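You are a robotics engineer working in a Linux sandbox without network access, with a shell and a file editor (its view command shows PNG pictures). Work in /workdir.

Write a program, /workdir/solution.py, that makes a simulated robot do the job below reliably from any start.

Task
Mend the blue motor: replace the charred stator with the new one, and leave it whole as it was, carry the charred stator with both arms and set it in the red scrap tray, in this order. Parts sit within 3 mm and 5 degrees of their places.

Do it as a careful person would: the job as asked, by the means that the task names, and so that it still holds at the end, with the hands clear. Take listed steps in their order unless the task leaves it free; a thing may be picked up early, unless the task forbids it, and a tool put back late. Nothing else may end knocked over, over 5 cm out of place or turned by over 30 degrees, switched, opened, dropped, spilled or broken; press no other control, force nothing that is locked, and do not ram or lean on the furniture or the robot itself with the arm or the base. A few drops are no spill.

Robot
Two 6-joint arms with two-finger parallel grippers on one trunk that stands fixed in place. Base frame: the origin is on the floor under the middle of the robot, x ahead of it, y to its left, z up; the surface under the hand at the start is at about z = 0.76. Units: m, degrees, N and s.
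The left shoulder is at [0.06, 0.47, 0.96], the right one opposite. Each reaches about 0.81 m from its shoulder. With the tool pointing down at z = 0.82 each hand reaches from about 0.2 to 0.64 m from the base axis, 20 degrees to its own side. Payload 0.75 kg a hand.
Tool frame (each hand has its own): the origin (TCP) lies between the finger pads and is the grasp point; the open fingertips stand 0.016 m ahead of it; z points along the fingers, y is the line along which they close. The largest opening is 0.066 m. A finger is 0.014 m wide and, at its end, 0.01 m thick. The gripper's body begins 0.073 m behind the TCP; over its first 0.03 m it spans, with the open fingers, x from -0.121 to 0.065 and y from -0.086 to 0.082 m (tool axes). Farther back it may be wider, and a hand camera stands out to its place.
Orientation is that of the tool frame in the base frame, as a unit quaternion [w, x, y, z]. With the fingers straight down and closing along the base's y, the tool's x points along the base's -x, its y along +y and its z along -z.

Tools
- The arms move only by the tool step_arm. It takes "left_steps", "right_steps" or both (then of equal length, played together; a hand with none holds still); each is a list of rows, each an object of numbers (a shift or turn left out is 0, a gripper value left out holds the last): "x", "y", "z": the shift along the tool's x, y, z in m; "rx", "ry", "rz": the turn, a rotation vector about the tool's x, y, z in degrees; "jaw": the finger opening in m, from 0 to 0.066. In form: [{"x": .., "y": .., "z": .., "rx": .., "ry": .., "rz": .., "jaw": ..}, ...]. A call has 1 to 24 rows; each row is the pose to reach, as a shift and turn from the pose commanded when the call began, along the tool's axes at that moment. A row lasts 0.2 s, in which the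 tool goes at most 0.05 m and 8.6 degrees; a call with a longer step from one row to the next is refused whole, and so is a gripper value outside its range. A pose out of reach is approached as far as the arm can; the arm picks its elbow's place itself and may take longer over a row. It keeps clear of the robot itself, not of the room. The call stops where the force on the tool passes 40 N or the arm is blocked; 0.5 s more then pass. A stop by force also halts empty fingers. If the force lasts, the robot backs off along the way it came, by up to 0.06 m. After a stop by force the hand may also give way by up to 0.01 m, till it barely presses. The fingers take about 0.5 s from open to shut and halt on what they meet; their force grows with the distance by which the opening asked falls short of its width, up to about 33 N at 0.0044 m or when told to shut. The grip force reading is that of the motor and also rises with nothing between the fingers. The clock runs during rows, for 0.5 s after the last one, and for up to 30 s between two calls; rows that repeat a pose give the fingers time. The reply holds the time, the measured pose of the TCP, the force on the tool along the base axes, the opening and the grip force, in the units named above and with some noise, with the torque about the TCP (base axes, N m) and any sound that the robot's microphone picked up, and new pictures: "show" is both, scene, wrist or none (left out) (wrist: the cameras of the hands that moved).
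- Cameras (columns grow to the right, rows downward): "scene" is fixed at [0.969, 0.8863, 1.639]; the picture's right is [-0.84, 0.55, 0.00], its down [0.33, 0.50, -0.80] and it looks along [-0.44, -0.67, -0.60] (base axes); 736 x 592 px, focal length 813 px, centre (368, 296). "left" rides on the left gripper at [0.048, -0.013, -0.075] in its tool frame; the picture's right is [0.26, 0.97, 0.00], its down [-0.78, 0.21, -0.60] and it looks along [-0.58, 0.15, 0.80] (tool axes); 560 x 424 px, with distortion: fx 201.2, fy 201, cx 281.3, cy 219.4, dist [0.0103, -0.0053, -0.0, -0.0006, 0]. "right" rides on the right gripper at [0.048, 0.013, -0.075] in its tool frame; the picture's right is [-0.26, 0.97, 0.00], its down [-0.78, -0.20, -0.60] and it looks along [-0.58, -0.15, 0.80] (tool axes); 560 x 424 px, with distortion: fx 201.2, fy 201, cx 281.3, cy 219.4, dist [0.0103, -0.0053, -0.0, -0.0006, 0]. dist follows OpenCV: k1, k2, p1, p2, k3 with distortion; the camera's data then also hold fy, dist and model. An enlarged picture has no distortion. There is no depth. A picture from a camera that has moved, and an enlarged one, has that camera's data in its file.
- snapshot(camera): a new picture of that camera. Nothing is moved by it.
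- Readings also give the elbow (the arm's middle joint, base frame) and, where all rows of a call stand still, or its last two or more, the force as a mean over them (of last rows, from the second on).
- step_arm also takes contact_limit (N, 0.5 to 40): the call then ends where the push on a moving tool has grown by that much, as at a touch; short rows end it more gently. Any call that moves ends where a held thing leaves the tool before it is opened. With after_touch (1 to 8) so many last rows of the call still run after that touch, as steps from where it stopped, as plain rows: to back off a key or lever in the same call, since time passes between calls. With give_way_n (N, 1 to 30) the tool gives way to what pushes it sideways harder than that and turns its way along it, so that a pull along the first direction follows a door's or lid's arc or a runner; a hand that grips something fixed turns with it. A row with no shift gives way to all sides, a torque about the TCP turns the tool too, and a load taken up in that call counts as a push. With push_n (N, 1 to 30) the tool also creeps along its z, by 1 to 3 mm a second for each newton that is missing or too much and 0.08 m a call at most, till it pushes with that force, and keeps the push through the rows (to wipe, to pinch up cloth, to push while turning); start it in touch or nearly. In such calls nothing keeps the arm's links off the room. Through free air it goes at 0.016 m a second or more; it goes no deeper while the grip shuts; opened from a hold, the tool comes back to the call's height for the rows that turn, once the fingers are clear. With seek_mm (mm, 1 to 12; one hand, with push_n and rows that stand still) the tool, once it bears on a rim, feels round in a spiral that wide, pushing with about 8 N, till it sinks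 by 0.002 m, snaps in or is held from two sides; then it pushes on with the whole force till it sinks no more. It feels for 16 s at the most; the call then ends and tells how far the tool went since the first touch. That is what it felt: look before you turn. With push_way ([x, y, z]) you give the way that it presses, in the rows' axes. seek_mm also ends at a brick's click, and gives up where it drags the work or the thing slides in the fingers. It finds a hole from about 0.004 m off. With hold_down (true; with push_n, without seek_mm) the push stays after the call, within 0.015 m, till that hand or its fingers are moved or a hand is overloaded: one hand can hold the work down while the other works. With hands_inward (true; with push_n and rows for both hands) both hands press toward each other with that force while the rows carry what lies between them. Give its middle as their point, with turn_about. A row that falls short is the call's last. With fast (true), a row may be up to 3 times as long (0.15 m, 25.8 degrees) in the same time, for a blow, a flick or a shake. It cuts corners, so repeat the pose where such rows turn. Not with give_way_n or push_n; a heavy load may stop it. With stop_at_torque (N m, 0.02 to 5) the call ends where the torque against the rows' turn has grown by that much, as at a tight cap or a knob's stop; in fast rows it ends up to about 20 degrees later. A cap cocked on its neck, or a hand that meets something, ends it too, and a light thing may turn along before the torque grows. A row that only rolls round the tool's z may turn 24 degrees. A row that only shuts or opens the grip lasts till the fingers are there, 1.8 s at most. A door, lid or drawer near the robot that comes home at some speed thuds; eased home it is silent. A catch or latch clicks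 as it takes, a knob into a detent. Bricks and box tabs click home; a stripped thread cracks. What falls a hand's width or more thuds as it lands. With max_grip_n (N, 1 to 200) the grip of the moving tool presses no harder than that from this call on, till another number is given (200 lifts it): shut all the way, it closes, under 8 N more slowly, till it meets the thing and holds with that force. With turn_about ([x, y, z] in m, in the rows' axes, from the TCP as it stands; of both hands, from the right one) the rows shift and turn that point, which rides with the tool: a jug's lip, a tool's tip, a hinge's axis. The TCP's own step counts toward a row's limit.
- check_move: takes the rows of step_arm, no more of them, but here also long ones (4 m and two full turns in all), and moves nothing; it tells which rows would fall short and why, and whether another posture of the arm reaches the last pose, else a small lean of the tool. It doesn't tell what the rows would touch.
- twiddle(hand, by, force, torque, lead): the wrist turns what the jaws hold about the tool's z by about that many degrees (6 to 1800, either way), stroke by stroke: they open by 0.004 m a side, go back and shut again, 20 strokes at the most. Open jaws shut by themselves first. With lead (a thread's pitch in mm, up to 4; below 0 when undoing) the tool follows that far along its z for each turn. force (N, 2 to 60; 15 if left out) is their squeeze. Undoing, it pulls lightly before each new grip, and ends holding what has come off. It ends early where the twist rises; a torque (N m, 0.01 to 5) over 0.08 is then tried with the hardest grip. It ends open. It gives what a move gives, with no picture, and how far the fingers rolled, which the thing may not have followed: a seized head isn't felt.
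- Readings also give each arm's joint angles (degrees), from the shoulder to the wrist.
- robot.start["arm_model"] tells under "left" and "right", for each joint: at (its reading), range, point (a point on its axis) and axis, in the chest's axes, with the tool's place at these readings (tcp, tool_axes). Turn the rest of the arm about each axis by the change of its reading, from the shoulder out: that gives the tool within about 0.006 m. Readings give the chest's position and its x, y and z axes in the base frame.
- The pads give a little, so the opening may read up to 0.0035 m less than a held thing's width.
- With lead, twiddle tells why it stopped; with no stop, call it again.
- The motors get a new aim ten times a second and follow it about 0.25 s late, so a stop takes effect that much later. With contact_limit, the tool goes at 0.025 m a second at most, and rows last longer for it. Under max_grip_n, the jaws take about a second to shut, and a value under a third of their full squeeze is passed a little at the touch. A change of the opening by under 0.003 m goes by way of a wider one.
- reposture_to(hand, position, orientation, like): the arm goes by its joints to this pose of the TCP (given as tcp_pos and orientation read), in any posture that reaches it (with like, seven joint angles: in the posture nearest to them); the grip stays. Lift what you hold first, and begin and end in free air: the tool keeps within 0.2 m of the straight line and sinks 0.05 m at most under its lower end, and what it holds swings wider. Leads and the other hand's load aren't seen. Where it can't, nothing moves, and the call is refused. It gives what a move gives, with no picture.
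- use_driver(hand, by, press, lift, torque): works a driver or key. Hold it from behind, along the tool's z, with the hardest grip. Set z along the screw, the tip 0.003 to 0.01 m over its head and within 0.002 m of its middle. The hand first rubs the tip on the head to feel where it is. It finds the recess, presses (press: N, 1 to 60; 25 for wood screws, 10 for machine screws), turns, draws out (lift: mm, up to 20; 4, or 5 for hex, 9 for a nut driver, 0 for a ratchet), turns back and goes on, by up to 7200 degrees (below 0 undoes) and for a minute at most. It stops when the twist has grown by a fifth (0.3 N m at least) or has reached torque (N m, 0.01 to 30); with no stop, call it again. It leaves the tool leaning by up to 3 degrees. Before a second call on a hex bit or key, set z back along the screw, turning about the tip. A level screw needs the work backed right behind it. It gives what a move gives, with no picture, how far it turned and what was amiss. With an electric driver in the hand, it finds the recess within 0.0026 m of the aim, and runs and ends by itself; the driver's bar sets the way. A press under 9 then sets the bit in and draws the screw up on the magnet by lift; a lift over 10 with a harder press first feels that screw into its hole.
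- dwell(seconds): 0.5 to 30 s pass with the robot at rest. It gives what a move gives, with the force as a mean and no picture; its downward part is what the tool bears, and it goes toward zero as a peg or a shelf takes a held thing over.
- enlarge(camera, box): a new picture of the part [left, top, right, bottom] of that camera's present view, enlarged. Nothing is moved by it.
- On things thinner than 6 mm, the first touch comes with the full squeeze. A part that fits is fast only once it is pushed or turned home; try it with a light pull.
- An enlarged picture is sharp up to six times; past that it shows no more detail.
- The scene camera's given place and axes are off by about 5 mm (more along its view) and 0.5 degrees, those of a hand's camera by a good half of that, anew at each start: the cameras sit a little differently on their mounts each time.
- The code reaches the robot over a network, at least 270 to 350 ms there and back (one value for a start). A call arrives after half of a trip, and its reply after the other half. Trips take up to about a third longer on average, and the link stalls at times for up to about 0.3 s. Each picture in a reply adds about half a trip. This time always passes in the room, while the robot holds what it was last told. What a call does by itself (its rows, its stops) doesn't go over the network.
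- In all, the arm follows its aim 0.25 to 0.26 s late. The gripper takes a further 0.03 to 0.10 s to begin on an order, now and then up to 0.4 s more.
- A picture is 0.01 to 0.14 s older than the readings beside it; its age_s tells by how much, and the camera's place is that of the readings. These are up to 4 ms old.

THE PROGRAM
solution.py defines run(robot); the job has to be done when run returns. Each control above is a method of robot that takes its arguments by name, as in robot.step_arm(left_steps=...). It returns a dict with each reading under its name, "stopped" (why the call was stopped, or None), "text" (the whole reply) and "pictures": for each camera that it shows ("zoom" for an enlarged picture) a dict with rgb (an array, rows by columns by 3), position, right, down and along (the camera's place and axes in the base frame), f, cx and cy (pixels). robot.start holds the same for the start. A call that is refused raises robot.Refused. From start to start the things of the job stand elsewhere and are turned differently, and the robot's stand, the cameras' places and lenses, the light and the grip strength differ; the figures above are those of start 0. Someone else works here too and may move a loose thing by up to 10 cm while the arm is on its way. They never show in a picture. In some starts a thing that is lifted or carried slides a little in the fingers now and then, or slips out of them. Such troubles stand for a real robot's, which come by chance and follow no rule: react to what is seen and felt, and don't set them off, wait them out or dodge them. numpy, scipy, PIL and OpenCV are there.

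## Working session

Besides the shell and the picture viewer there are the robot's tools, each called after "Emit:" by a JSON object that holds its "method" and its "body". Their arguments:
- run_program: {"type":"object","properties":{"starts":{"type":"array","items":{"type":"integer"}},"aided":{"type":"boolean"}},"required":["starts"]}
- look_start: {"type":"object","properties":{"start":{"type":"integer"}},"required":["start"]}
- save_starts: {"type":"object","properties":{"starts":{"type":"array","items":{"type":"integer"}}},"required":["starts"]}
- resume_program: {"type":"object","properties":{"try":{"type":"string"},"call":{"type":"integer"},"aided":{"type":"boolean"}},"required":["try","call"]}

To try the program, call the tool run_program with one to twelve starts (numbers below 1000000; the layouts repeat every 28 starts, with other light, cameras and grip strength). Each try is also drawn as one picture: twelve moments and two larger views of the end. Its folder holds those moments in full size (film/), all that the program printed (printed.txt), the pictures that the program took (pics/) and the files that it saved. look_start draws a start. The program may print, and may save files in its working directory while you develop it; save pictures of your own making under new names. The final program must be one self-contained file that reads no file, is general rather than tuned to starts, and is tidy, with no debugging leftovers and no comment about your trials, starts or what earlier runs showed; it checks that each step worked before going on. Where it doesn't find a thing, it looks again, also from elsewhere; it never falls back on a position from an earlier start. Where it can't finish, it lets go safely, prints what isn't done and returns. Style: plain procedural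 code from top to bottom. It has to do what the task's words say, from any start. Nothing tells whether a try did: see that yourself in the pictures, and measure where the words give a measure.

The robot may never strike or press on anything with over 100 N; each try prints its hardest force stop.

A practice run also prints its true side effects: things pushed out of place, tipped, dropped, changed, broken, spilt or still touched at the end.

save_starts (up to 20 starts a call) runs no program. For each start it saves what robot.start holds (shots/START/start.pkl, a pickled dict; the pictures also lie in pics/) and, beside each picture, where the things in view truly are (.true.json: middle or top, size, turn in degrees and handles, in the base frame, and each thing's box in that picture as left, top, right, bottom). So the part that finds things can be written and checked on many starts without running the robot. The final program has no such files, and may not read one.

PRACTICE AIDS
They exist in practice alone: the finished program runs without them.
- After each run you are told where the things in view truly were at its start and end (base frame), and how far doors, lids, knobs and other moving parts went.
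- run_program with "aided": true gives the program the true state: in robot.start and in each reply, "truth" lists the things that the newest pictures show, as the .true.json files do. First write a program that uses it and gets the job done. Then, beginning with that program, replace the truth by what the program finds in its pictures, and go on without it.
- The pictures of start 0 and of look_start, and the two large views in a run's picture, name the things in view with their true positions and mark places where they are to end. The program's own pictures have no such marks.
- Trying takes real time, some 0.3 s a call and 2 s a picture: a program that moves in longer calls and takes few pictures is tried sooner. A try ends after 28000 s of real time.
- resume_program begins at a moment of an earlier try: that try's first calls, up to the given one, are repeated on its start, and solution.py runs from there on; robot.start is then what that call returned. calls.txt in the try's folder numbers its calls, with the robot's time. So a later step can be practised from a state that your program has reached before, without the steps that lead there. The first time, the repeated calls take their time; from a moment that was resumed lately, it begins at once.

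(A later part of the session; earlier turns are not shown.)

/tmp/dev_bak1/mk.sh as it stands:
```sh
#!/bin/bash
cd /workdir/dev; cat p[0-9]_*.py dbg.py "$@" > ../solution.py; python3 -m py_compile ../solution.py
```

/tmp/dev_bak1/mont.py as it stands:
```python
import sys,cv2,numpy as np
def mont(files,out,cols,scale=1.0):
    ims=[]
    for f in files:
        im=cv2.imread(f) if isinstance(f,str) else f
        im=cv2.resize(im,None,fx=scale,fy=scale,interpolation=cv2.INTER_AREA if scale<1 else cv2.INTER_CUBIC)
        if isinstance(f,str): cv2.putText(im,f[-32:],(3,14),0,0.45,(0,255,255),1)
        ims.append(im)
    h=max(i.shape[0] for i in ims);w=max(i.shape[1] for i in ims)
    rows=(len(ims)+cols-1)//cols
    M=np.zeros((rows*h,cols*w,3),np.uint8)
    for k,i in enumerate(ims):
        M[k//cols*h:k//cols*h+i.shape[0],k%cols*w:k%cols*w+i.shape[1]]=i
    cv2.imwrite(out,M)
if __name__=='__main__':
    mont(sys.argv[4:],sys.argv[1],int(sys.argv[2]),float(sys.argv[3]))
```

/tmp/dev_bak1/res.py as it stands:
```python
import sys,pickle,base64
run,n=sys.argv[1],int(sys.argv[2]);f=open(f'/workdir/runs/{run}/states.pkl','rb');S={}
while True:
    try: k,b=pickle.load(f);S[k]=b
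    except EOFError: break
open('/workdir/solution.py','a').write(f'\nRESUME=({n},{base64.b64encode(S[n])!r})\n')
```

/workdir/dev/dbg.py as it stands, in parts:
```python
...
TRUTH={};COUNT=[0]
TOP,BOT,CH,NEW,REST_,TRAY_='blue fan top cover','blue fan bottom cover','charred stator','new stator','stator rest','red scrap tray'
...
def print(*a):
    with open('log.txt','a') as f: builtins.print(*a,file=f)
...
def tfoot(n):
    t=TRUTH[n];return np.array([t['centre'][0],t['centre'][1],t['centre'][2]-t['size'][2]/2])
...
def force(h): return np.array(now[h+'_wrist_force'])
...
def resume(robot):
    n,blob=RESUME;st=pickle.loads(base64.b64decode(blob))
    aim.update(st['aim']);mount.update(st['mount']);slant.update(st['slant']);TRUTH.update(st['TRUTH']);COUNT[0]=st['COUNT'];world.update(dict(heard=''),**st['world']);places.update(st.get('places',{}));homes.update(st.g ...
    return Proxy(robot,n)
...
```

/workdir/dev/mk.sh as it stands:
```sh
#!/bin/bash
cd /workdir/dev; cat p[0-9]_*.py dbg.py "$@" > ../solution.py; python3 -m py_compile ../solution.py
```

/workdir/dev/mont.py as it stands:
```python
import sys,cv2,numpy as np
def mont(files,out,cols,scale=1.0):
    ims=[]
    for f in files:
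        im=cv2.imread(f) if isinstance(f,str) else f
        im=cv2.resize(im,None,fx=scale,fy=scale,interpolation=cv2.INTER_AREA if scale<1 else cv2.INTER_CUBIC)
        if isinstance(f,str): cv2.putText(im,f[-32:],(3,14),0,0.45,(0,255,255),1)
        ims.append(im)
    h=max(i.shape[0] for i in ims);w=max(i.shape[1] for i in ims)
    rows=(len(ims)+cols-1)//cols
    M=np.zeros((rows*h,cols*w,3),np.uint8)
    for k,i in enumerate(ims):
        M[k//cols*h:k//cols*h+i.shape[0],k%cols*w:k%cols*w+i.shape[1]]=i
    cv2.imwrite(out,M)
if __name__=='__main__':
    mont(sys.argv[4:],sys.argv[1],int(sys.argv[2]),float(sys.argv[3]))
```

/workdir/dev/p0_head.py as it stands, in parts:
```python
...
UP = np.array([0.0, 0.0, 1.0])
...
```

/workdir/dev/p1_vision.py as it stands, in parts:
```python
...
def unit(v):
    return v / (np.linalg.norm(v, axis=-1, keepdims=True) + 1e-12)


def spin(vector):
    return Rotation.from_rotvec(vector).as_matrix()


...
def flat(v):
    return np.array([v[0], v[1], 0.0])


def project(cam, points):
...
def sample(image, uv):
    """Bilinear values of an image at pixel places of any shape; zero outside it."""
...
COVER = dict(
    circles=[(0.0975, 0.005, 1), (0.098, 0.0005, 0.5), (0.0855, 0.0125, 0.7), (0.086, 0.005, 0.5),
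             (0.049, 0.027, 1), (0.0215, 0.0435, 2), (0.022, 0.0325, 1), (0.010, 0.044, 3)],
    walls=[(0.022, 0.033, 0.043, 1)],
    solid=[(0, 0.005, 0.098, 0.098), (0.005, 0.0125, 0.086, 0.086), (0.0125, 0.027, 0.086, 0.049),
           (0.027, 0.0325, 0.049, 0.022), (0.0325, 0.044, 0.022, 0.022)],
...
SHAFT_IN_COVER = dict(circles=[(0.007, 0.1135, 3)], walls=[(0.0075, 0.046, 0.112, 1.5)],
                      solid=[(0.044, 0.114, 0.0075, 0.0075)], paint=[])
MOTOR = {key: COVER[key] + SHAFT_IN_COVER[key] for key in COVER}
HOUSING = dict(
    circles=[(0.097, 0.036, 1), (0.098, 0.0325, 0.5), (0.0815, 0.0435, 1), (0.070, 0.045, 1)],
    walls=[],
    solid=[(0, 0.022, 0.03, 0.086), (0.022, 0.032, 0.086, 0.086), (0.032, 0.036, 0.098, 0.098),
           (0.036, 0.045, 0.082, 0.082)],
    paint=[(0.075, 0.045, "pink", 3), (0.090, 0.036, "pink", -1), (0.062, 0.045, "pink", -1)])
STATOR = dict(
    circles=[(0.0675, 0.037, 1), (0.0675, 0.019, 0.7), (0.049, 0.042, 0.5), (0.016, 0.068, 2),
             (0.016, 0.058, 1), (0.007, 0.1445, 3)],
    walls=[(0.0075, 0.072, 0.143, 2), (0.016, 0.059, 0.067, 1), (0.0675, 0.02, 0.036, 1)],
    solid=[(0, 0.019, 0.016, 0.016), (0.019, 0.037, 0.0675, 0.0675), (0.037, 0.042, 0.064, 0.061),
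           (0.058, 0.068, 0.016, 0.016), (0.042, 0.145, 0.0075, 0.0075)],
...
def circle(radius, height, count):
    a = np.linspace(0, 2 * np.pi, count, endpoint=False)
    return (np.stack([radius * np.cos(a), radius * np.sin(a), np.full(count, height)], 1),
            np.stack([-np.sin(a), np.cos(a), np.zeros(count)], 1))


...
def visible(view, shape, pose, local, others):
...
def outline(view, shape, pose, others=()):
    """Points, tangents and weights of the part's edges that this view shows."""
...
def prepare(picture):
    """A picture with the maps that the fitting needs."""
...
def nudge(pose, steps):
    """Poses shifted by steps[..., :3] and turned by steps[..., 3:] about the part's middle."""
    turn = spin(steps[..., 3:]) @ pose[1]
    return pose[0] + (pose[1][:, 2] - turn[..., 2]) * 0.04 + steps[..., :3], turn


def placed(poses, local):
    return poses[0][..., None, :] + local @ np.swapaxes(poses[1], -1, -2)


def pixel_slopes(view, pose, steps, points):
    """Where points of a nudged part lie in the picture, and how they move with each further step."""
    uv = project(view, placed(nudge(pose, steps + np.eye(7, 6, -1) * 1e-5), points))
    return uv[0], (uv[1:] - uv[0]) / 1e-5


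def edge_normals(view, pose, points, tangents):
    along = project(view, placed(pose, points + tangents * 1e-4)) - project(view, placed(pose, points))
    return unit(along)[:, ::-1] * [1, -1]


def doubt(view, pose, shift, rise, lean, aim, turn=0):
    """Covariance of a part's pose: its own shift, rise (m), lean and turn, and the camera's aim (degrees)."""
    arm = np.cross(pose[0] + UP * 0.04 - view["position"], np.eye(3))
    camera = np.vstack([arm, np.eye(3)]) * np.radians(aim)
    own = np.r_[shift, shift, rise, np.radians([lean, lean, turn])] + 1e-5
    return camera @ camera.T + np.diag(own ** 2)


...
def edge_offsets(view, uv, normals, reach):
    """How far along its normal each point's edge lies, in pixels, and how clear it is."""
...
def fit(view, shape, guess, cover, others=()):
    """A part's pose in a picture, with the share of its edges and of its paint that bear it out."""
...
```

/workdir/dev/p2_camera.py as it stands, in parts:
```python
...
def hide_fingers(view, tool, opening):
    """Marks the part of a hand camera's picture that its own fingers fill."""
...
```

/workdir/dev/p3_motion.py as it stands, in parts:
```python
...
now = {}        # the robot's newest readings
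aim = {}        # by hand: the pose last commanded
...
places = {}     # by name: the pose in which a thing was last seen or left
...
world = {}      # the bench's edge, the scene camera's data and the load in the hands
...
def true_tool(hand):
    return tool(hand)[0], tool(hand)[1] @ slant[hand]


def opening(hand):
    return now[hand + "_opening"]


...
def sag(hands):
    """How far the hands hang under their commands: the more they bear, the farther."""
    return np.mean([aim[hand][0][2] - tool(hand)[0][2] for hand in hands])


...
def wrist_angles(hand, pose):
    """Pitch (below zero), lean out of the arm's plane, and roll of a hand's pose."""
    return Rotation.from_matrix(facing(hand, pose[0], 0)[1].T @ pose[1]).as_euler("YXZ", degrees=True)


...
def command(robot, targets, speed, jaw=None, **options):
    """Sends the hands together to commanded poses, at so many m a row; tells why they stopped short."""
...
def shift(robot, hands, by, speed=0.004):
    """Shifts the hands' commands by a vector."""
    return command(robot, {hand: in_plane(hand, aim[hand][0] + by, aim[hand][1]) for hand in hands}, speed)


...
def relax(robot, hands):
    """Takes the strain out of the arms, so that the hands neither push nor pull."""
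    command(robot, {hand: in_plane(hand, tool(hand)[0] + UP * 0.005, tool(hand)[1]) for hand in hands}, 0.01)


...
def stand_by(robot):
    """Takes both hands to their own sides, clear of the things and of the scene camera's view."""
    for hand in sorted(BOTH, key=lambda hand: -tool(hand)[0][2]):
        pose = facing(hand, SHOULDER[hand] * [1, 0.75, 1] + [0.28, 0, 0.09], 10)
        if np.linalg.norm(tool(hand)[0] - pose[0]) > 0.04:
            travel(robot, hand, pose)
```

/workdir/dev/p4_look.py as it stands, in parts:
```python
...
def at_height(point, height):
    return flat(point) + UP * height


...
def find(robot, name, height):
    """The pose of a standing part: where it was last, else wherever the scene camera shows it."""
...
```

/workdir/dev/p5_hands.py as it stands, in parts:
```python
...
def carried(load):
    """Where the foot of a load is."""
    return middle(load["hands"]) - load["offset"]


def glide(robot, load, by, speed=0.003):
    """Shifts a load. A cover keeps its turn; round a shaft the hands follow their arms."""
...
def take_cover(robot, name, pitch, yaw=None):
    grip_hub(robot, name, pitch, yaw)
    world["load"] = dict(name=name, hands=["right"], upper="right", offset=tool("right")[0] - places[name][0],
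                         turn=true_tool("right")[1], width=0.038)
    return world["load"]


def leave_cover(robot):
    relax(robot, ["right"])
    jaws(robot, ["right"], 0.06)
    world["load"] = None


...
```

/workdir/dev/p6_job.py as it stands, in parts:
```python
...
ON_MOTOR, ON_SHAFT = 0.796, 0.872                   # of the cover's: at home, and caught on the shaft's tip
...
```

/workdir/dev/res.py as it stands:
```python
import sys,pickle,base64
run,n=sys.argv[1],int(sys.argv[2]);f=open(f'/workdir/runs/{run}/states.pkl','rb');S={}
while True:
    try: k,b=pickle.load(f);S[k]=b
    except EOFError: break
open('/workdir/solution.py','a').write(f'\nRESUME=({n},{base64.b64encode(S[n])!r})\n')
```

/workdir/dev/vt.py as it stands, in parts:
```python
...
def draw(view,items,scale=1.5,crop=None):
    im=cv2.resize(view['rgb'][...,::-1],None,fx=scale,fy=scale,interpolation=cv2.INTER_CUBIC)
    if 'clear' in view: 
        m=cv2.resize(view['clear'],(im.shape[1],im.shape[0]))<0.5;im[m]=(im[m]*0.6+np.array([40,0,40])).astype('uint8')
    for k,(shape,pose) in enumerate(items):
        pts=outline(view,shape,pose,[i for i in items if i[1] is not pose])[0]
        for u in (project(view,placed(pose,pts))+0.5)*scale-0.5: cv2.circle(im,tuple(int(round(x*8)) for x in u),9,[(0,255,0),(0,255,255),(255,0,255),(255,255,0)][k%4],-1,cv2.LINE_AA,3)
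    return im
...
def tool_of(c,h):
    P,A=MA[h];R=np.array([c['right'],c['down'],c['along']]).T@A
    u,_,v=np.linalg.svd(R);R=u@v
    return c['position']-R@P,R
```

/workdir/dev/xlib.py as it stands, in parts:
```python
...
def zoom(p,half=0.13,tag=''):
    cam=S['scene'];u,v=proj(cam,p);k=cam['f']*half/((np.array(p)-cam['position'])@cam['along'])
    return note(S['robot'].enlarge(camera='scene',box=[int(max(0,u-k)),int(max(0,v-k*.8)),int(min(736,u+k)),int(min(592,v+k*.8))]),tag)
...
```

```bash
cd /workdir; cat > dev/e18.py <<'E'
def run(robot):
    robot=resume(robot);H='right';load=world['load']
    def lg(tag):
        p,R=true_tool(H);t=tfoot(TOP)
        print(f"   {tag} {CALLS[0]} dz={(carried(load)[2]-0.796)*1000:.1f} a={wrist_angles(H,(p,R)).round(1)} F={(force(H)@R).round().astype(int)} M={(np.array(now['right_wrist_torque'])@R).round(1)} lag={((aim[H][0]-p)*1000).round().astype(int)} o={opening(H)*1000:.1f} T={(t*1000).round().astype(int)} t{TRUTH[TOP]['tilt']} {TRUTH[BOT]['tilt']}")
    def regrip(pitch,where):
        nonlocal load
        leave_cover(robot);stand_by(robot);motor=find(robot,'motor',ON_MOTOR)
        load=take_cover(robot,'motor',pitch);relax(robot,[H]);lg('regrip')
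    def done(): return 'pop' in world['heard'] or carried(load)[2]>0.796+0.004 or now['stopped']
    def trial(name,wiggle):
        print('TRIAL',name);world['heard']='';seat=carried(load)
        shift(robot,[H],UP*0.008);lg('pre');base=aim[H]
        for k in range(5):
            if done(): break
            command(robot,{H:wiggle(base,[1,-1,1,-1,0][k])},0.006);lg(name)
        for k in range(10):
            if done(): break
            shift(robot,[H],UP*0.003);lg('pull')
        places['motor']=at_height(carried(load),0.796),places['motor'][1]
        if 'pop' in world['heard']:
            print('RESULT',name,'pop')
            for k in range(12):
                glide(robot,load,0.7*flat(seat-carried(load))*(k<2)-UP*0.005)
                if 'snap' in world['heard'] or sag([H])<-0.016: break
            if 'snap' not in world['heard']: print('NO SNAP');return False
        else: print('RESULT',name,'slip')
        return True
    def rot(axis,deg,pivot):
        def f(b,s):
            S=spin(b[1][:,axis]*np.radians(deg*s));c=b[0]-UP*pivot
            return c+S@(b[0]-c),S@b[1]
        return f
    def lat(axis,d): return lambda b,s:(b[0]+flat(b[1][:,axis])*d*s,b[1])
    first=True
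    for name,w in (('leanx',rot(0,4,0.03)),('laty',lat(1,0.022)),('twist',rot(2,15,0)),('pitch',rot(1,6,0.03)),('latx',lat(0,0.018)),('leanx',rot(0,4,0.08))):
        if not first: regrip(5,None)
        first=False;load['turn']=true_tool(H)[1]
        if not trial(name,w): break
E
dev/mk.sh e18.py; python3 dev/res.py 037_start27 142
```

```text
(no output)
```

Emit:
{"method": "resume_program", "body": {"try": "037_start27", "call": 142, "aided": true}}

```text
start 27: the program ran to its end; ended at 280 s after 42 calls; force stops 3, the hardest at 40 N; side effects: mf top is still touched; picture: runs/038_start27/film.png
truly, at the start (base frame, m): blue fan bottom cover middle [0.497, -0.254, 0.778], turned -94.0 degrees; new stator middle [0.463, -0.056, 0.853], turned -88.0 degrees; blue fan top cover middle [0.497, -0.254, 0.818], turned -94.0 degrees; charred stator middle [0.497, -0.254, 0.837], turned -94.0 degrees; scrap top [0.53, 0.188, 0.764], turned -102.0 degrees; stator rest middle [0.463, -0.056, 0.775], turned -88.0 degrees; red scrap tray middle [0.53, 0.188, 0.777], turned -102.0 degrees; tare key middle [0.704, -0.242, 0.781], slid to -0.0 (shut 0.0, open 0.002); grey fan top cover middle [0.758, -0.478, 0.833], turned 130.0 degrees; grey fan stator middle [0.758, -0.478, 0.853], turned 130.0 degrees; grey fan bottom cover middle [0.758, -0.478, 0.794], turned 130.0 degrees
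truly, at the end (base frame, m): blue fan bottom cover middle [0.452, -0.352, 0.778], turned -89.0 degrees; new stator middle [0.555, 0.001, 0.853], turned -79.0 degrees; blue fan top cover middle [0.457, -0.351, 0.823], turned -88.0 degrees; charred stator middle [0.457, -0.35, 0.838], turned -89.0 degrees; scrap top [0.531, 0.295, 0.764], turned -101.0 degrees; tare key middle [0.704, -0.242, 0.781], slid to -0.0 (shut 0.0, open 0.002); grey fan top cover middle [0.758, -0.478, 0.833], turned 130.0 degrees; grey fan bottom cover middle [0.758, -0.478, 0.794], turned 130.0 degrees; red scrap tray middle [0.531, 0.295, 0.777], turned -101.0 degrees; notebook middle [0.79, -0.441, 0.768], turned 50.0 degrees; wire scale middle [0.794, -0.275, 0.777], turned 70.0 degrees; stator rest middle [0.554, 0.001, 0.775], turned -85.0 degrees; steel scale pan middle [0.86, -0.304, 0.816], turned 90.0 degrees; fan canopy middle [0.835, -0.167, 0.785], turned 90.0 degrees
truly, parts that move: tare key slides from 0 (shut) to 2 (open) mm: -0 at the start, -0 to -0 on the way, -0 at the end
```

```bash
cd /workdir; grep -vE "^  g |^down|^   V|FOUND|^slide|^hub" runs/038_start27/log.txt | sed -E 's/ +/ /g; s/\[ /[/g; s/ \]/]/g' | cut -c1-140
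```

```text
TRIAL leanx
 pre 143 dz=15.4 a=[-5.5 -0.1 -0.7] F=[0 0 6] M=[0.1 -0.2 -0.1] lag=[1 1 -2] o=46.3 T=[447 -352 796] t0 0
RESULT leanx slip
 regrip 160 dz=0.2 a=[-5.6 0.2 -0.3] F=[-7 0 0] M=[0.2 -0.3 0.] lag=[0 0 5] o=43.2 T=[448 -351 796] t0 0
TRIAL laty
 pre 161 dz=0.2 a=[-4.4 0.2 -0.3] F=[-4 0 9] M=[0.1 -0.3 0.] lag=[5 1 13] o=43.1 T=[444 -353 796] t0 0
 laty 162 dz=0.1 a=[-4.1 0.7 2.2] F=[-1 -3 7] M=[0.1 -0.3 0.] lag=[3 11 13] o=43.1 T=[439 -342 796] t0 0
 laty 163 dz=0.6 a=[-3.8 -0.3 -2.9] F=[0 4 7] M=[0.3 -0.2 0.] lag=[10 -8 12] o=42.9 T=[445 -365 796] t0 0
 laty 164 dz=0.9 a=[-3.7 0.6 2.1] F=[1 -4 5] M=[-0.1 0. 0.1] lag=[3 14 12] o=42.6 T=[438 -344 796] t0 0
 laty 165 dz=1.0 a=[-3.8 -0.3 -2.5] F=[-1 4 6] M=[0.1 -0.1 -0.] lag=[10 -9 12] o=42.5 T=[444 -363 796] t0 0
 laty 166 dz=1.2 a=[-3.9 0.4 -1.2] F=[2 -4 6] M=[-0.2 -0.1 -0.] lag=[4 11 12] o=42.7 T=[444 -363 796] t0 0
 pull 167 dz=1.1 a=[-3.6 0.4 -0.9] F=[1 -3 11] M=[0. -0.3 0.] lag=[4 11 15] o=42.5 T=[444 -363 796] t0 0
 pull 168 dz=1.1 a=[-3.3 0.4 -0.7] F=[-1 -3 14] M=[0. -0.3 -0.] lag=[6 10 18] o=42.5 T=[442 -362 796] t0 0
 pull 169 dz=1.5 a=[-2.7 0.3 -0.6] F=[-2 -2 15] M=[0. -0.3 -0.] lag=[7 9 21] o=42.5 T=[440 -361 796] t0 0
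 pull 170 dz=1.7 a=[-2.4 0.4 -0.4] F=[-3 -1 18] M=[0.1 -0.3 0.] lag=[9 8 23] o=42.5 T=[438 -360 796] t0 0
 pull 171 dz=1.9 a=[-1.9 0.3 -0.5] F=[-4 -2 21] M=[0.1 -0.3 -0.] lag=[11 8 26] o=42.5 T=[437 -360 796] t0 0
 TEXT 263.9 heard: pop
 pull 172 dz=11.2 a=[-2.5 0.4 -0.6] F=[1 0 9] M=[0.1 -0.2 -0.] lag=[10 7 20] o=42.5 T=[438 -359 805] t1 0
RESULT laty pop
 STOP 275.7 stopped in row 2 (right hand): the force on the tool passed its limit at 40 N (the readings are from after the stop); the comman
NO SNAP
```

```bash
cd /workdir; ls shots | wc -l; cat > dev/vs.py <<'E'
import re,sys,glob,collections,numpy as np
D=collections.defaultdict(list)
for pat in sys.argv[1:]:
  for f in sorted(glob.glob(f'/workdir/runs/{pat}/log.txt')):
    step=''
    for l in open(f):
        m=re.match(r'== ([a-z_]+) call',l)
        if m and '_' in m[1]: step=m[1]
        m=re.match(r'\s+V (\d+) c\d+ ([a-z ]+?) (-?[\d.]+) (-?[\d.]+)',l)
        if m: D[m[2] if m[2] not in('left','right') else 'hand '+step].append((float(m[3]),float(m[4]),f.split('/')[-2][:3]+'/'+f.split('start')[-1].split('/')[0]+'/'+m[1]))
for k,v in sorted(D.items()):
    s=np.array([x[:2] for x in v]);print(k,len(v),'share',np.percentile(s[:,0],[5,50]).round(2),'paint',np.percentile(s[:,1],[5,50]).round(2),'| low:',*[f'{a:.2f}+{b:.2f}@{c}' for a,b,c in sorted(v,key=lambda x:x[0]+0.5*x[1])[:3]])
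E
python3 dev/vs.py '034_start1' '034_start9' '034_start11' '034_start27' '034_start5' '031*'
```

```text
40
charred stator 90 share [0.65 0.77] paint [-0.12  0.66] | low: 0.57+0.00@034/5/48 0.70+0.00@034/5/45 0.80+-0.13@034/5/75
cover 22 share [0.59 0.65] paint [0.9  0.93] | low: 0.53+0.97@031/8/68 0.62+0.90@034/11/62 0.61+0.93@034/1/62
hand clear_tray 12 share [0.9  0.95] paint [0.74 0.84] | low: 0.90+0.83@034/1/10 0.95+0.75@034/27/11 0.92+0.82@031/8/10
hand close_motor 9 share [0.67 0.73] paint [0.83 0.86] | low: 0.65+0.93@034/9/61 0.70+0.83@034/11/60 0.72+0.85@034/11/61
hand fetch_tray 6 share [0.96 1.  ] paint [0.7  0.82] | low: 0.95+0.74@034/9/87 1.00+0.69@034/9/86 1.00+0.74@034/11/82
hand get_bearings 28 share [0.67 0.78] paint [0.72 0.87] | low: 0.63+0.73@034/5/6 0.66+0.76@031/0/6 0.69+0.72@034/27/6
hand make_way 18 share [0.65 0.76] paint [0.47 0.55] | low: 0.66+0.46@034/1/75 0.67+0.48@034/9/82 0.65+0.54@034/9/81
hand motor_home 9 share [0.69 0.76] paint [0.79 0.81] | low: 0.71+0.80@034/1/68 0.67+0.92@034/9/73 0.74+0.79@034/11/68
hand open_motor 30 share [0.57 0.69] paint [0.82 0.91] | low: 0.57+0.89@034/5/28 0.57+0.90@034/5/27 0.55+0.95@031/0/20
hand push_rest_back 21 share [0.67 0.75] paint [0.86 0.93] | low: 0.67+0.80@034/9/17 0.67+0.86@034/5/18 0.67+0.88@034/27/17
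hand put_in_new 42 share [0.69 0.76] paint [0.39 0.7 ] | low: 0.67+0.39@034/27/52 0.68+0.52@031/8/42 0.69+0.51@031/0/38
hand rest_home 6 share [0.96 0.97] paint [0.52 0.9 ] | low: 0.96+0.46@034/9/107 0.98+0.69@034/9/106 0.99+0.83@034/11/102
hand scrap_charred 18 share [0.62 0.74] paint [0.47 0.59] | low: 0.52+0.53@034/9/96 0.65+0.48@034/1/91 0.70+0.42@034/11/91
hand take_out_charred 43 share [0.57 0.72] paint [0.   0.64] | low: 0.68+0.00@034/5/79 0.69+0.00@034/5/65 0.69+0.00@034/5/72
hand tray_home 6 share [0.9  0.96] paint [0.55 0.74] | low: 0.89+0.51@034/9/103 0.92+0.71@034/1/98 0.95+0.66@034/9/102
hand turn_new 46 share [0.65 0.76] paint [0.83 0.88] | low: 0.79+0.35@031/8/55 0.60+0.88@034/27/79 0.61+0.95@031/0/60
held 2 share [0.68 0.7 ] paint [0.94 0.94] | low: 0.68+0.94@031/8/76 0.71+0.95@031/0/61
housing 41 share [0.67 0.71] paint [0.6 0.7] | low: 0.66+0.68@034/27/62 0.67+0.67@034/9/48 0.67+0.68@034/9/24
motor 19 share [0.59 0.66] paint [0.94 0.98] | low: 0.56+0.96@034/1/69 0.59+0.94@034/1/65 0.61+0.93@034/1/64
new stator 124 share [0.65 0.78] paint [0.76 0.84] | low: 0.58+0.75@034/5/1 0.57+0.80@034/5/14 0.63+0.73@034/5/2
rest 6 share [0.98 0.99] paint [0.86 0.96] | low: 0.98+0.84@034/9/105 0.99+0.90@034/11/100 0.99+0.96@034/1/100
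tray 32 share [0.62 0.96] paint [0.67 0.8 ] | low: 0.45+0.63@034/5/9 0.50+0.74@034/5/13 0.71+0.80@034/9/12
```

```bash
cd /workdir; cat dev/io_.py dev/t8.py | head -60; python3 - <<'E'
import json,glob
f=sorted(glob.glob('/workdir/shots/27/**/*scene*.true.json',recursive=True))
for t in json.load(open(f[0]))['things']:
    if 'blue' in t['name'] or 'stator' in t['name']: print({k:t[k] for k in t if k!='box'})
E
ls runs/034_start9/pics | head -20 | tr '\n' ' '; cat runs/034_start9/pics/$(ls runs/034_start9/pics | grep zoom.json | head -1)
```

```text
import json,cv2,numpy as np
def load(path):
    path=path.replace('.png','')
    c=json.load(open(path+'.json'))
    c={k:(np.array(v) if isinstance(v,list) else v) for k,v in c.items()}
    c['rgb']=cv2.imread(path+'.png')[...,::-1].copy()
    return c
from vt import *
import json
def topv(view,pose,h,R=0.1,res=0.0005,key='rgb'):
    a=np.arange(R,-R,-res);X,Y=np.meshgrid(a,a,indexing='ij')
    P=pose[0]+np.stack([X,Y,np.full_like(X,h)],-1)
    return sample(view[key],project(view,P))[...,::-1]
ims=[]
for f,g,y in (('236_zoom',(0.48,-0.13,0.765),-109),('254_zoom',(0.48,-0.13,0.765),-83),('242_right',(0.486,-0.125,0.765),-109),('260_right',(0.486,-0.125,0.765),-83)):
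    v=prepare(load(f'/workdir/runs/031_start8/pics/{f}'));g=(np.array(g),np.eye(3))
    p,sh,pa=fit(v,STATOR,g,doubt(v,g,0.015,0.01,0.2,3*('right' in f)))
    print(f,p[0],round(sh,2),y,np.round(turn_by_leads(v,p),2),np.round(turn_by_holes(v,HOUSING,(p[0]-0.005*p[1][:,2],p[1])),2))
    a=np.arange(0.1,-0.1,-0.00045);X,Y=np.meshgrid(a,a,indexing='ij')
    ims.append(sample(v['rgb'],project(v,placed(p,np.stack([X,Y,np.full_like(X,0.044)],-1))))[...,::-1].copy())
mont(ims,'/workdir/dev/m1.png',4,1.0)
{'name': 'blue fan bottom cover', 'centre': [0.497, -0.254, 0.778], 'size': [0.196, 0.196, 0.036], 'yaw': -94.0, 'tilt': 0, 'foot_top_z': [0.76, 0.796]}
{'name': 'new stator', 'centre': [0.463, -0.056, 0.853], 'size': [0.135, 0.135, 0.145], 'yaw': -88.0, 'tilt': 0, 'foot_top_z': [0.781, 0.926], 'handles': [[0.463, -0.056, 0.889]]}
{'name': 'blue fan top cover', 'centre': [0.497, -0.254, 0.818], 'size': [0.196, 0.196, 0.044], 'yaw': -94.0, 'tilt': 0, 'foot_top_z': [0.796, 0.84]}
{'name': 'charred stator', 'centre': [0.497, -0.254, 0.837], 'size': [0.135, 0.135, 0.145], 'yaw': -94.0, 'tilt': 0, 'foot_top_z': [0.765, 0.91], 'handles': [[0.497, -0.254, 0.873]]}
{'name': 'stator rest', 'centre': [0.463, -0.056, 0.775], 'size': [0.1, 0.1, 0.03], 'yaw': -88.0, 'tilt': 0, 'foot_top_z': [0.76, 0.79]}
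{'name': 'grey fan stator', 'centre': [0.758, -0.478, 0.853], 'size': [0.124, 0.124, 0.145], 'yaw': 130.0, 'tilt': 0, 'foot_top_z': [0.781, 0.926]}
000_left.json 000_left.png 000_right.json 000_right.png 000_scene.json 000_scene.png 003_scene.json 003_scene.png 004_scene.json 004_scene.png 005_zoom.json 005_zoom.png 010_left.json 010_left.png 011_right.json 011_right.png 013_left.json 013_left.png 014_right.json 014_right.png {"position": [1.2085, -0.0776, 1.3642], "right": [-0.0015, 1.0, 0.0], "down": [0.5392, 0.0008, -0.8421], "along": [-0.8421, -0.0012, -0.5392], "f": 2028.3, "cx": 323.6, "cy": 18.0, "age_s": 0.092}
```

```bash
cd /workdir; cat > dev/t9.py <<'E'
from vt import *
from multiprocessing import Pool
def centre_guess(v,z):
    h,w=v['rgb'].shape[:2]
    ray=v['along']+v['right']*(w/2-v['cx'])/v['f']+v['down']*(h/2-v['cy'])/v['f']
    p=v['position']+ray*(z+0.04-v['position'][2])/ray[2];return at_height(p,z),np.eye(3)
def one(f):
    v=prepare(load(f));g=centre_guess(v,0.765)
    h,sh,pa=fit(v,HOUSING,(g[0]-UP*0.005,g[1]),doubt(v,g,0.012,0.008,0.2,0))
    if sh<0.55 or pa<0.2: return None
    g=(at_height(h[0]+(h[0]-v['position'])*(0.76-h[0][2])/(h[0][2]-v['position'][2]),0.765),g[1])
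    p,sh,pa=fit(v,STATOR,g,doubt(v,g,0.004,0.008,0.2,0))
    if sh<0.68 or pa<0.5: return None
    return f,p,h
if __name__=='__main__':
    fs=[f for f in sorted(glob.glob('/workdir/runs/034*/pics/*zoom.png'))]
    with Pool(8) as P: R=[r for r in P.map(one,fs) if r]
    import pickle;pickle.dump(R,open('/tmp/R.pkl','wb'));print(len(fs),len(R))
    for f,p,h in R[::4]: print(f[14:],p[0],h[0])
E
nproc; cd dev; time python3 t9.py
```

```text
2
252 44
034_start1/pics/126_zoom.png [ 0.4339 -0.1401  0.7645] [ 0.443  -0.1324  0.7694]
034_start11/pics/224_zoom.png [ 0.4237 -0.1416  0.7619] [ 0.4263 -0.1384  0.7623]
034_start11/pics/260_zoom.png [ 0.4237 -0.142   0.7619] [ 0.4266 -0.1383  0.7625]
034_start16/pics/185_zoom.png [ 0.5002 -0.1117  0.765 ] [ 0.5082 -0.1     0.7718]
034_start27/pics/205_zoom.png [ 0.4198 -0.139   0.7647] [ 0.4332 -0.1307  0.7755]
034_start27/pics/335_zoom.png [ 0.4204 -0.1395  0.765 ] [ 0.4338 -0.1309  0.776 ]
034_start27/pics/363_zoom.png [ 0.4198 -0.1395  0.7647] [ 0.4329 -0.1313  0.7752]
034_start27/pics/388_zoom.png [ 0.4198 -0.1395  0.7647] [ 0.433  -0.1313  0.7753]
034_start27/pics/413_zoom.png [ 0.4198 -0.1395  0.7647] [ 0.4329 -0.1313  0.7752]
034_start9/pics/128_zoom.png [ 0.4684 -0.1414  0.7647] [ 0.481  -0.1397  0.7706]
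034_start9/pics/241_zoom.png [ 0.4685 -0.1391  0.7649] [ 0.4808 -0.1377  0.7707]
real	1m49.429s
user	3m29.604s
sys	0m4.625s
```

```bash
cd /workdir/dev; cat > t10.py <<'E'
from vt import *
import pickle,collections
R=pickle.load(open('/tmp/R.pkl','rb'))
out=collections.defaultdict(list);done=collections.Counter()
for f,p,h in R:
    key=f.split('/')[3]
    done[key]+=1
    if done[key]>2: continue
    v=prepare(load(f));ray=p[0]-v['position'];p=(p[0]+ray*(0.7645-p[0][2])/ray[2],p[1])
    for nm,shape,pose in (('H',HOUSING,(p[0]-UP*0.0045,p[1])),('S',STATOR,p)):
      for r,z,w in shape['circles']:
        best=None
        # grid search over radius and height for the strongest closed edge
        sc={}
        for dr in np.arange(-0.003,0.0031,0.00025):
            for dz in np.arange(-0.003,0.0031,0.00025):
                pts,tg=circle(r+dr,z+dz,120)
                if (dr,dz)==(-0.003,-0.003) or best is None:
                    seen=visible(v,shape,pose,circle(r+0.001,z+0.001,120)[0],[(STATOR,p),(HOUSING,(p[0]-UP*0.0045,p[1]))][:2 if nm=='S' else 1]);best=0
                uv=project(v,placed(pose,pts[seen]));n=edge_normals(v,pose,pts[seen],tg[seen])
                if len(uv)==0: continue
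                s=np.linalg.norm(sample(v['tone'],uv+0.7*n)-sample(v['tone'],uv-0.7*n),axis=1)
                sc[round(dr*1000,2),round(dz*1000,2)]=np.sqrt(s).mean()
        if sc: out[nm,r,z].append(max(sc,key=sc.get))
for k,v in out.items(): print(k,np.median(v,0),' '.join(f'{a:+.2f}/{b:+.2f}' for a,b in v))
E
python3 t10.py
```

```text
('H', 0.097, 0.036) [ 2.75  -0.625] +2.50/-1.00 +1.25/+0.25 +1.00/-0.75 +1.00/-0.75 +3.00/-0.50 +3.00/-0.50 +2.75/+1.00 +2.75/+1.00 +3.00/-0.75 +3.00/-0.75
('H', 0.098, 0.0325) [2.   2.75] +1.50/+2.50 +1.50/+2.75 +0.00/+2.75 +0.00/+2.75 +2.00/+3.00 +2.00/+3.00 +2.25/+3.00 +2.25/+3.00 +2.00/+2.75 +2.00/+2.75
('H', 0.0815, 0.0435) [0.75 1.25] +0.75/+1.00 +0.75/+1.25 -0.50/+1.00 -0.50/+1.00 +1.25/+1.25 +1.25/+1.25 +0.50/+3.00 +0.50/+3.00 +1.25/+1.25 +1.25/+1.25
('H', 0.07, 0.045) [1.75 1.  ] +1.25/+0.75 +1.50/+1.00 +0.50/+1.00 +0.50/+0.75 +1.75/+1.00 +1.75/+1.00 +2.00/+1.25 +2.00/+1.25 +1.75/+0.75 +2.00/+1.00
('S', 0.049, 0.042) [1.5  1.75] +1.50/+1.50 +1.50/+1.75 +0.50/+1.50 +0.50/+1.50 +1.25/+1.75 +1.50/+1.75 +1.75/+2.25 +1.75/+2.25 +1.50/+1.50 +1.50/+1.75
('S', 0.016, 0.068) [1.625 1.5  ] +1.50/+2.50 +1.50/+1.25 +1.25/+1.00 +1.25/+1.00 +1.75/+1.50 +1.75/+1.50 +1.75/+1.75 +1.75/+1.75 +1.00/+2.00 +1.75/+1.50
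('S', 0.016, 0.058) [1.75 1.75] +1.75/+1.50 +1.75/+1.50 +1.50/+1.50 +1.50/+1.50 +1.75/+1.75 +1.75/+1.75 +1.75/+2.00 +1.75/+2.00 +1.75/+1.75 +1.75/+1.75
('S', 0.007, 0.1445) [-3.    1.75] -3.00/+1.75 -3.00/+1.75 -3.00/+1.00 -3.00/+1.00 -3.00/+2.00 -3.00/+2.00 -3.00/+1.75 -3.00/+1.75 -3.00/+1.75 -3.00/+1.75
```

```bash
cd /workdir/dev; cat > t11.py <<'E'
from vt import *
import pickle
R=pickle.load(open('/tmp/R.pkl','rb'))
ims=[]
for f,p,h in R:
    if not f.endswith(('start9/pics/241_zoom.png',)): continue
    v=prepare(load(f));H=(p[0]-UP*0.0045,p[1])
    p,_,_=fit(v,STATOR,p,doubt(v,p,0.002,0.002,0.2,0),[(HOUSING,H)]);H=(p[0]-UP*0.0045,p[1]);print(p[0])
    im=draw(v,[(STATOR,p),(HOUSING,H)],2.4);cv2.imwrite('m1.png',im[80:1130,200:1500])
E
python3 t11.py
```

```text
[ 0.4685 -0.139   0.7649]
```

View /workdir/dev/m1.png

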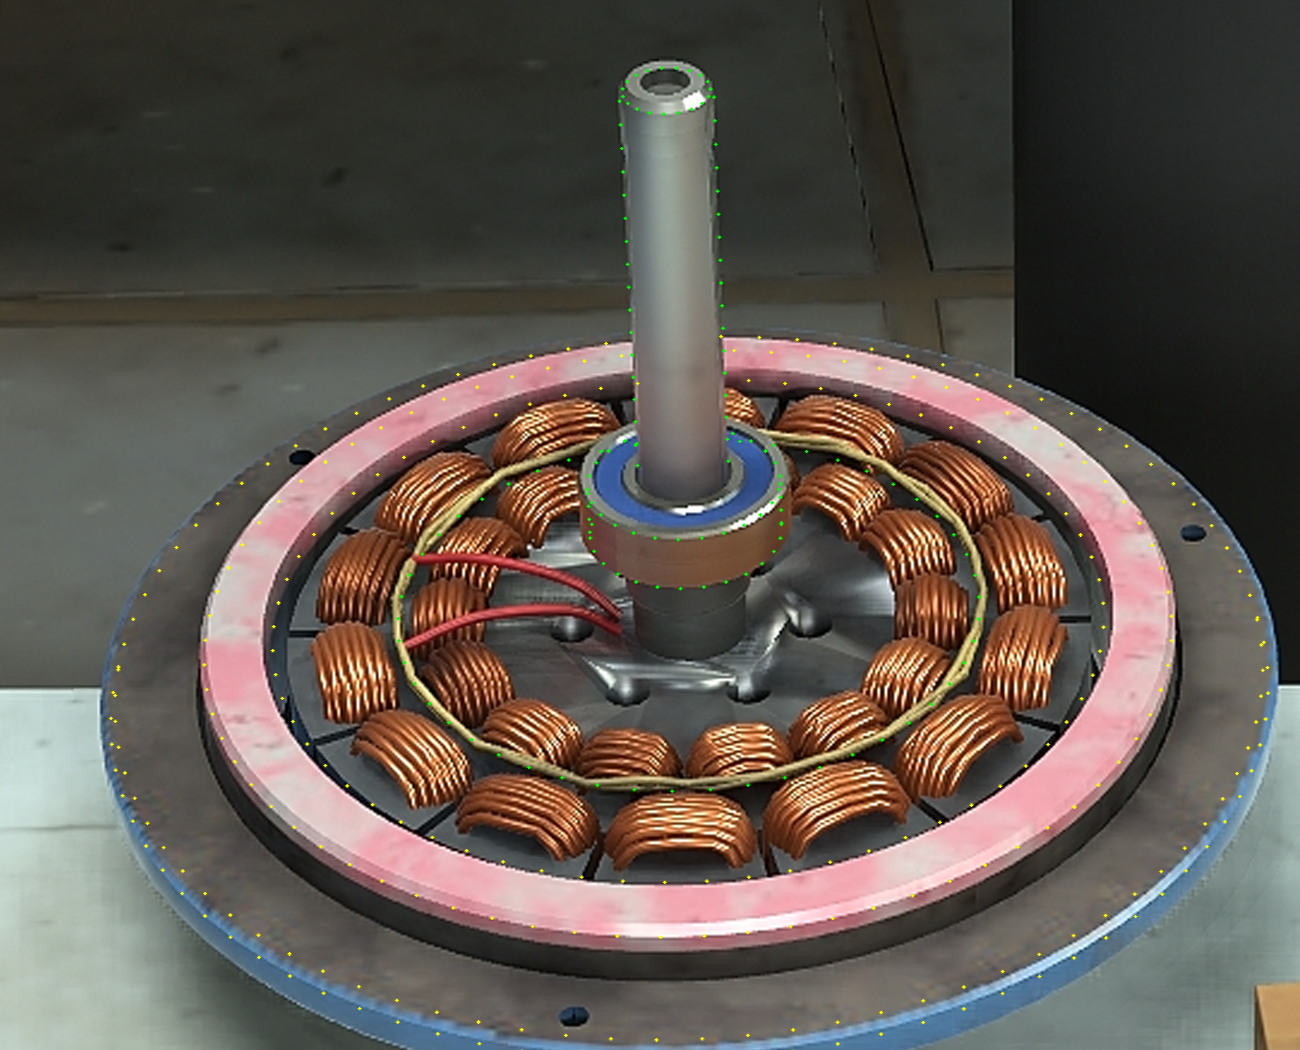

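```bash
cd /workdir/dev; cat > t12.py <<'E'
# collect (picture, kind, pose) from the runs' logs
from vt import *
import pickle,re
items=[]
for run in sorted(glob.glob('/workdir/runs/034*')):
    pics={h:sorted(glob.glob(f'{run}/pics/*_{h}.png'))[(h!='zoom'):] for h in('left','right','zoom')};n={h:0 for h in pics};step='';last=None;rounds=0;count={}
    for l in open(run+'/log.txt'):
        m=re.match(r'== ([a-z_]+) call',l)
        if m and '_' in m[1]: rounds=rounds+1 if m[1]==step else 0;step=m[1]
        if l.startswith('twist'): n['right']+=1
        m=re.match(r'\s+V (\d+) c(\d+) ([a-z ]+?) (-?[\d.]+) (-?[\d.]+)[^\[]*\[([^\]]*)\]',l)
        if not m: continue
        cam=m[3] if m[3] in('left','right') else 'zoom'
        if cam=='zoom' and last==m[2]: continue
        last=m[2];f=pics[cam][n[cam]];n[cam]+=1;p=np.array(m[6].split(),float)
        if float(m[4])<0.55: continue
        kind=None
        if cam=='zoom':
            if m[3]=='motor': kind='M'
            elif m[3]=='cover' and p[2]<0.8: kind='C'
            elif m[3]=='housing' and step=='put_in_new' and rounds==0: kind='H'
            elif m[3]=='new stator' and step in('turn_new','close_motor') or m[3]=='charred stator' and step=='take_out_charred' and p[1]<-0.08: kind='B'
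            elif m[3]=='new stator' and step in('get_bearings','push_rest_back') or m[3]=='charred stator' and step=='make_way': kind='S'
        else:
            kind={'get_bearings':'S','push_rest_back':'S','open_motor':'M','take_out_charred':'B','turn_new':'B','close_motor':'C','motor_home':'M','make_way':'S'}.get(step)
        if kind and count.setdefault((kind,cam,step),0)<(1 if cam=='zoom' else 3): count[kind,cam,step]+=1;items.append((f,kind,cam,p))
def one(it):
    f,kind,cam,p=it;v=prepare(load(f));g=(p,np.eye(3))
    if cam!='zoom': hide_fingers(v,tool_of(v,cam),0.04 if kind in'SB' and 'turn' not in f else 0.066)
    shape=dict(S=STATOR,B=STATOR,H=HOUSING,M=MOTOR,C=COVER)[kind]
    pose,sh,pa=fit(v,shape,g,doubt(v,g,0.015,0.008,0.3,0 if cam=='zoom' else 3))
    return (f,kind,cam,pose,v['clear']>0.5) if sh>0.55 else None
from multiprocessing import Pool
with Pool(2) as P: R=[r for r in P.map(one,items) if r]
pickle.dump(R,open('/tmp/R2.pkl','wb'));import collections;print(len(items),collections.Counter((r[1],r[2]=='zoom') for r in R))
E
time python3 t12.py
cat > t13.py <<'E'
from vt import *
import pickle
R=pickle.load(open('/tmp/R2.pkl','rb'))
# name: [r,z,free r,free z]
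C=dict(S=[[.0675,.037,0,1],[.0675,.019,0,1],[.0505,.043,1,1],[.0172,.0695,1,1],[.0175,.0595,1,1],[.0148,.070,1,1],[.004,.145,1,0],[.0072,.144,1,1]],
 H=[[.0975,.036,1,0],[.098,.0315,0,1],[.0815,.036,1,1],[.0812,.0425,1,1],[.070,.0445,1,1]],
 C=[[.0975,.005,1,1],[.098,.0005,0,0],[.0855,.0125,1,1],[.086,.005,1,1],[.049,.027,1,1],[.0215,.0435,1,1],[.022,.0325,1,1],[.010,.044,1,1]])
par=np.array([c[:2] for k in C for c in C[k]]);free=np.array([c[2:] for k in C for c in C[k]]).ravel();ids={};n=0
for k in C: ids[k]=list(range(n,n+len(C[k])));n+=len(C[k])
par0=par.copy()
V=[]
for f,kind,cam,pose,clear in R:
    v=prepare(load(f));V.append([{k:v[k] for k in v if k in('position','right','down','along','f','fy','cx','cy','dist','tone')}|dict(clear=clear.astype(np.float32)),kind,cam,(pose[0]+UP*0.001*(kind=='B'),pose[1])])
for it in range(9):
    A=np.zeros((2*n,2*n));b=np.zeros(2*n);qual=np.zeros((n,2,2))
    for item in V:
        v,kind,cam,pose=item
        parts=dict(S=[('S',0,ids['S'])],B=[('S',0,ids['S']),('H',-0.0045,ids['H'])],H=[('H',0,ids['H'])],C=[('C',0,ids['C'])],M=[('C',0,ids['C']),('S',-0.0315,ids['S'][-2:])])[kind]
        solids=[(dict(S=STATOR,H=HOUSING,C=COVER)[k] if not(kind=='M' and k=='S') else SHAFT_IN_COVER,(pose[0]+pose[1][:,2]*(dz if kind!='M' else 0),pose[1])) for k,dz,_ in parts]
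        P=[];T=[];I=[]
        for k,dz,ii in parts:
            for i in ii:
                p,t=circle(par[i,0],par[i,1]+dz,int(20+par[i,0]*750));q=circle(par[i,0]+0.0008,par[i,1]+dz+0.001,len(p))[0]
                s=visible(v,dict(solid=[]),pose,q,solids);P.append(p[s]);T.append(t[s]);I+=[i]*s.sum()
        if kind in'SBM':
            wp,wt,_=outline(v,dict(circles=[],walls=[(0.0075,0.075-0.0315*(kind=='M'),0.142-0.0315*(kind=='M'),1)],solid=[]),pose,solids);P.append(wp);T.append(wt);I+=[-1]*len(wp)
        P=np.concatenate(P);T=np.concatenate(T);I=np.array(I)
        uv,sl=pixel_slopes(v,pose,np.zeros(6),P);nn=edge_normals(v,pose,P,T)
        off,clear=edge_offsets(v,uv,nn,(4 if it<2 else 3 if it<4 else 2) if cam=='zoom' else (2 if it<4 else 1.5))
        Jp=(sl*nn).sum(-1).T
        rad=unit(P*[1,1,0]);Jr=((project(v,placed(pose,P+rad*1e-5))-uv)*nn).sum(1)/1e-5;Jz=((project(v,placed(pose,P+UP*1e-5))-uv)*nn).sum(1)/1e-5
        Js=np.zeros((len(P),2*n));m=I>=0;Js[np.flatnonzero(m),2*I[m]]=Jr[m];Js[np.flatnonzero(m),2*I[m]+1]=Jz[m];Js*=free
        pr=np.diag(1/np.r_[[.02]*3,np.radians([.5 if cam=='zoom' else 3]*2+[.01])]**2);st=np.zeros(6)
        for _ in range(4):
            w=clear/(1+((off-Jp@st)/(1.2 if it<3 else 0.6))**2);Hp=Jp.T*w@Jp+pr;st=np.linalg.solve(Hp,Jp.T*w@off)
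        X=Js.T*w@Jp;A+=Js.T*w@Js-X@np.linalg.solve(Hp,X.T);b+=Js.T*w@off-X@st
        item[3]=nudge(pose,st)
        for i in set(I)-{-1}: qual[i,int(cam=='zoom')]+=[(clear*(abs(off-Jp@st)<0.8))[I==i].sum(),(I==i).sum()]
    par=par+np.linalg.solve(A+np.eye(2*n)/0.0005**2,b).reshape(-1,2)
for k in C:
    for i in ids[k]: print(k,par0[i]*1000,(par[i]*1000).round(1),(qual[i,:,0]/qual[i,:,1]).round(2))
for (f,kind,cam,pose,_),item in zip(R,V):
    if cam=='zoom': print(f.split('/')[3][9:],kind,round(item[3][0][2],3),end='; ')
E
time python3 t13.py
```

```text
194 Counter({('S', False): 60, ('B', False): 44, ('M', False): 27, ('S', True): 15, ('B', True): 13, ('M', True): 11, ('C', True): 9, ('C', False): 9, ('H', True): 5})
S [67.5 37. ] [67.5 37.1] [0.73 0.79]
S [67.5 19. ] [67.5 19.3] [0.82 0.87]
S [50.5 43. ] [49.9 43.2] [0.69 0.55]
S [17.2 69.5] [17.3 68.9] [0.59 0.5 ]
S [17.5 59.5] [17.5 58.8] [0.66 0.81]
S [14.8 70. ] [14.9 69.2] [0.6  0.88]
S [  4. 145.] [  3.8 145. ] [0.73 0.85]
S [  7.2 144. ] [  7.3 143.5] [0.65 0.72]
H [97.5 36. ] [97.1 36. ] [0.66 0.75]
H [98.  31.5] [98.  34.9] [0.79 0.79]
H [81.5 36. ] [81.4 35.1] [0.7  0.74]
H [81.2 42.5] [81.1 44.2] [0.7  0.88]
H [70.  44.5] [70.4 45.4] [0.8  0.86]
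C [97.5  5. ] [98.2  5.3] [0.92 0.98]
C [98.   0.5] [98.   0.5] [0.15 0.72]
C [85.5 12.5] [84.8 13.2] [0.63 0.81]
C [86.  5.] [86.   6.6] [0.5  0.78]
C [49. 27.] [49.7 26.9] [0.88 0.94]
C [21.5 43.5] [21.6 42.4] [0.73 0.79]
C [22.  32.5] [21.9 32.2] [0.73 0.89]
C [10. 44.] [ 9.8 43.6] [0.9  0.96]
1 S 0.785; 1 S 0.785; 1 M 0.806; 1 C 0.771; 1 B 0.775; 1 H 0.772; 1 B 0.774; 1 C 0.771; 1 B 0.775; 1 M 0.806; 1 M 0.806; 1 S 0.764; 11 S 0.776; 11 S 0.776; 11 M 0.796; 11 C 0.761; 11 B 0.765; 11 H 0.765; 11 B 0.765; 11 C 0.761; 11 B 0.766; 11 M 0.796; 11 M 0.796; 11 S 0.756; 16 S 0.785; 16 S 0.785; 16 C 0.772; 16 B 0.774; 16 H 0.771; 27 S 0.785; 27 S 0.784; 27 M 0.807; 27 C 0.772; 27 B 0.776; 27 H 0.773; 27 B 0.776; 5 S 0.76; 5 S 0.76; 5 M 0.784; 5 C 0.752; 5 B 0.751; 9 S 0.784; 9 S 0.784; 9 M 0.804; 9 C 0.768; 9 B 0.773; 9 H 0.769; 9 B 0.773; 9 C 0.768; 9 B 0.773; 9 M 0.804; 9 M 0.805; 9 S 0.764; 
real	1m12.543s
user	2m19.525s
sys	0m1.918s

real	1m0.387s
user	1m39.307s
sys	0m2.656s
```

```bash
cd /workdir/dev; sed -i 's/S=\[\[.0675,.037,0,1\],\[.0675,.019,0,1\],\[.0505,.043,1,1\],\[.0172,.0695,1,1\],\[.0175,.0595,1,1\],\[.0148,.070,1,1\],\[.004,.145,1,0\],\[.0072,.144,1,1\]\]/S=[[.0668,.037,1,1],[.0668,.019,1,1],[.0499,.043,1,1],[.0172,.0689,1,1],[.0175,.0588,1,1],[.0148,.0692,1,1],[.0038,.145,1,0],[.0073,.1435,1,1]]/; s/H=\[\[.0975,.036,1,0\],\[.098,.0315,0,1\],\[.0815,.036,1,1\],\[.0812,.0425,1,1\],\[.070,.0445,1,1\]\]/H=[[.098,.0355,0,1],[.0815,.0355,1,1],[.0812,.0442,1,1],[.0704,.0454,1,1]]/; s/\[.0975,.005,1,1\],\[.098,.0005,0,0\]/[.098,.0052,0,1],[.098,.0005,0,1]/; s/\[.010,.044,1,1\]/[.0098,.044,1,0]/' t13.py; python3 t13.py
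```

```text
S [66.8 37. ] [66.9 37.7] [0.73 0.76]
S [66.8 19. ] [66.9 19.9] [0.84 0.88]
S [49.9 43. ] [49.6 43.6] [0.69 0.6 ]
S [17.2 68.9] [17.4 68.9] [0.69 0.85]
S [17.5 58.8] [17.4 59.2] [0.62 0.83]
S [14.8 69.2] [14.9 69.5] [0.61 0.88]
S [  3.8 145. ] [  3.8 145. ] [0.79 0.96]
S [  7.3 143.5] [  7.3 143.6] [0.68 0.75]
H [98.  35.5] [98.  35.4] [0.8  0.87]
H [81.5 35.5] [82.  36.3] [0.67 0.93]
H [81.2 44.2] [81.  44.6] [0.71 0.91]
H [70.4 45.4] [70.3 45.8] [0.79 0.92]
C [98.   5.2] [98.   5.9] [0.87 0.98]
C [98.   0.5] [98.   1.6] [0.25 0.57]
C [85.5 12.5] [84.6 13.8] [0.6  0.81]
C [86.  5.] [85.9  7.3] [0.5  0.74]
C [49. 27.] [49.6 27.5] [0.89 0.94]
C [21.5 43.5] [21.6 42.9] [0.76 0.77]
C [22.  32.5] [21.8 32.8] [0.72 0.9 ]
C [ 9.8 44. ] [ 9.7 44. ] [0.9  0.94]
1 S 0.79; 1 S 0.79; 1 M 0.807; 1 C 0.772; 1 B 0.776; 1 H 0.772; 1 B 0.776; 1 C 0.772; 1 B 0.776; 1 M 0.807; 1 M 0.807; 1 S 0.769; 11 S 0.781; 11 S 0.781; 11 M 0.797; 11 C 0.761; 11 B 0.767; 11 H 0.763; 11 B 0.766; 11 C 0.761; 11 B 0.767; 11 M 0.798; 11 M 0.798; 11 S 0.761; 16 S 0.788; 16 S 0.788; 16 C 0.772; 16 B 0.775; 16 H 0.771; 27 S 0.79; 27 S 0.79; 27 M 0.808; 27 C 0.773; 27 B 0.777; 27 H 0.773; 27 B 0.777; 5 S 0.765; 5 S 0.765; 5 M 0.785; 5 C 0.752; 5 B 0.752; 9 S 0.788; 9 S 0.788; 9 M 0.804; 9 C 0.769; 9 B 0.774; 9 H 0.77; 9 B 0.774; 9 C 0.768; 9 B 0.774; 9 M 0.805; 9 M 0.805; 9 S 0.768; 
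```

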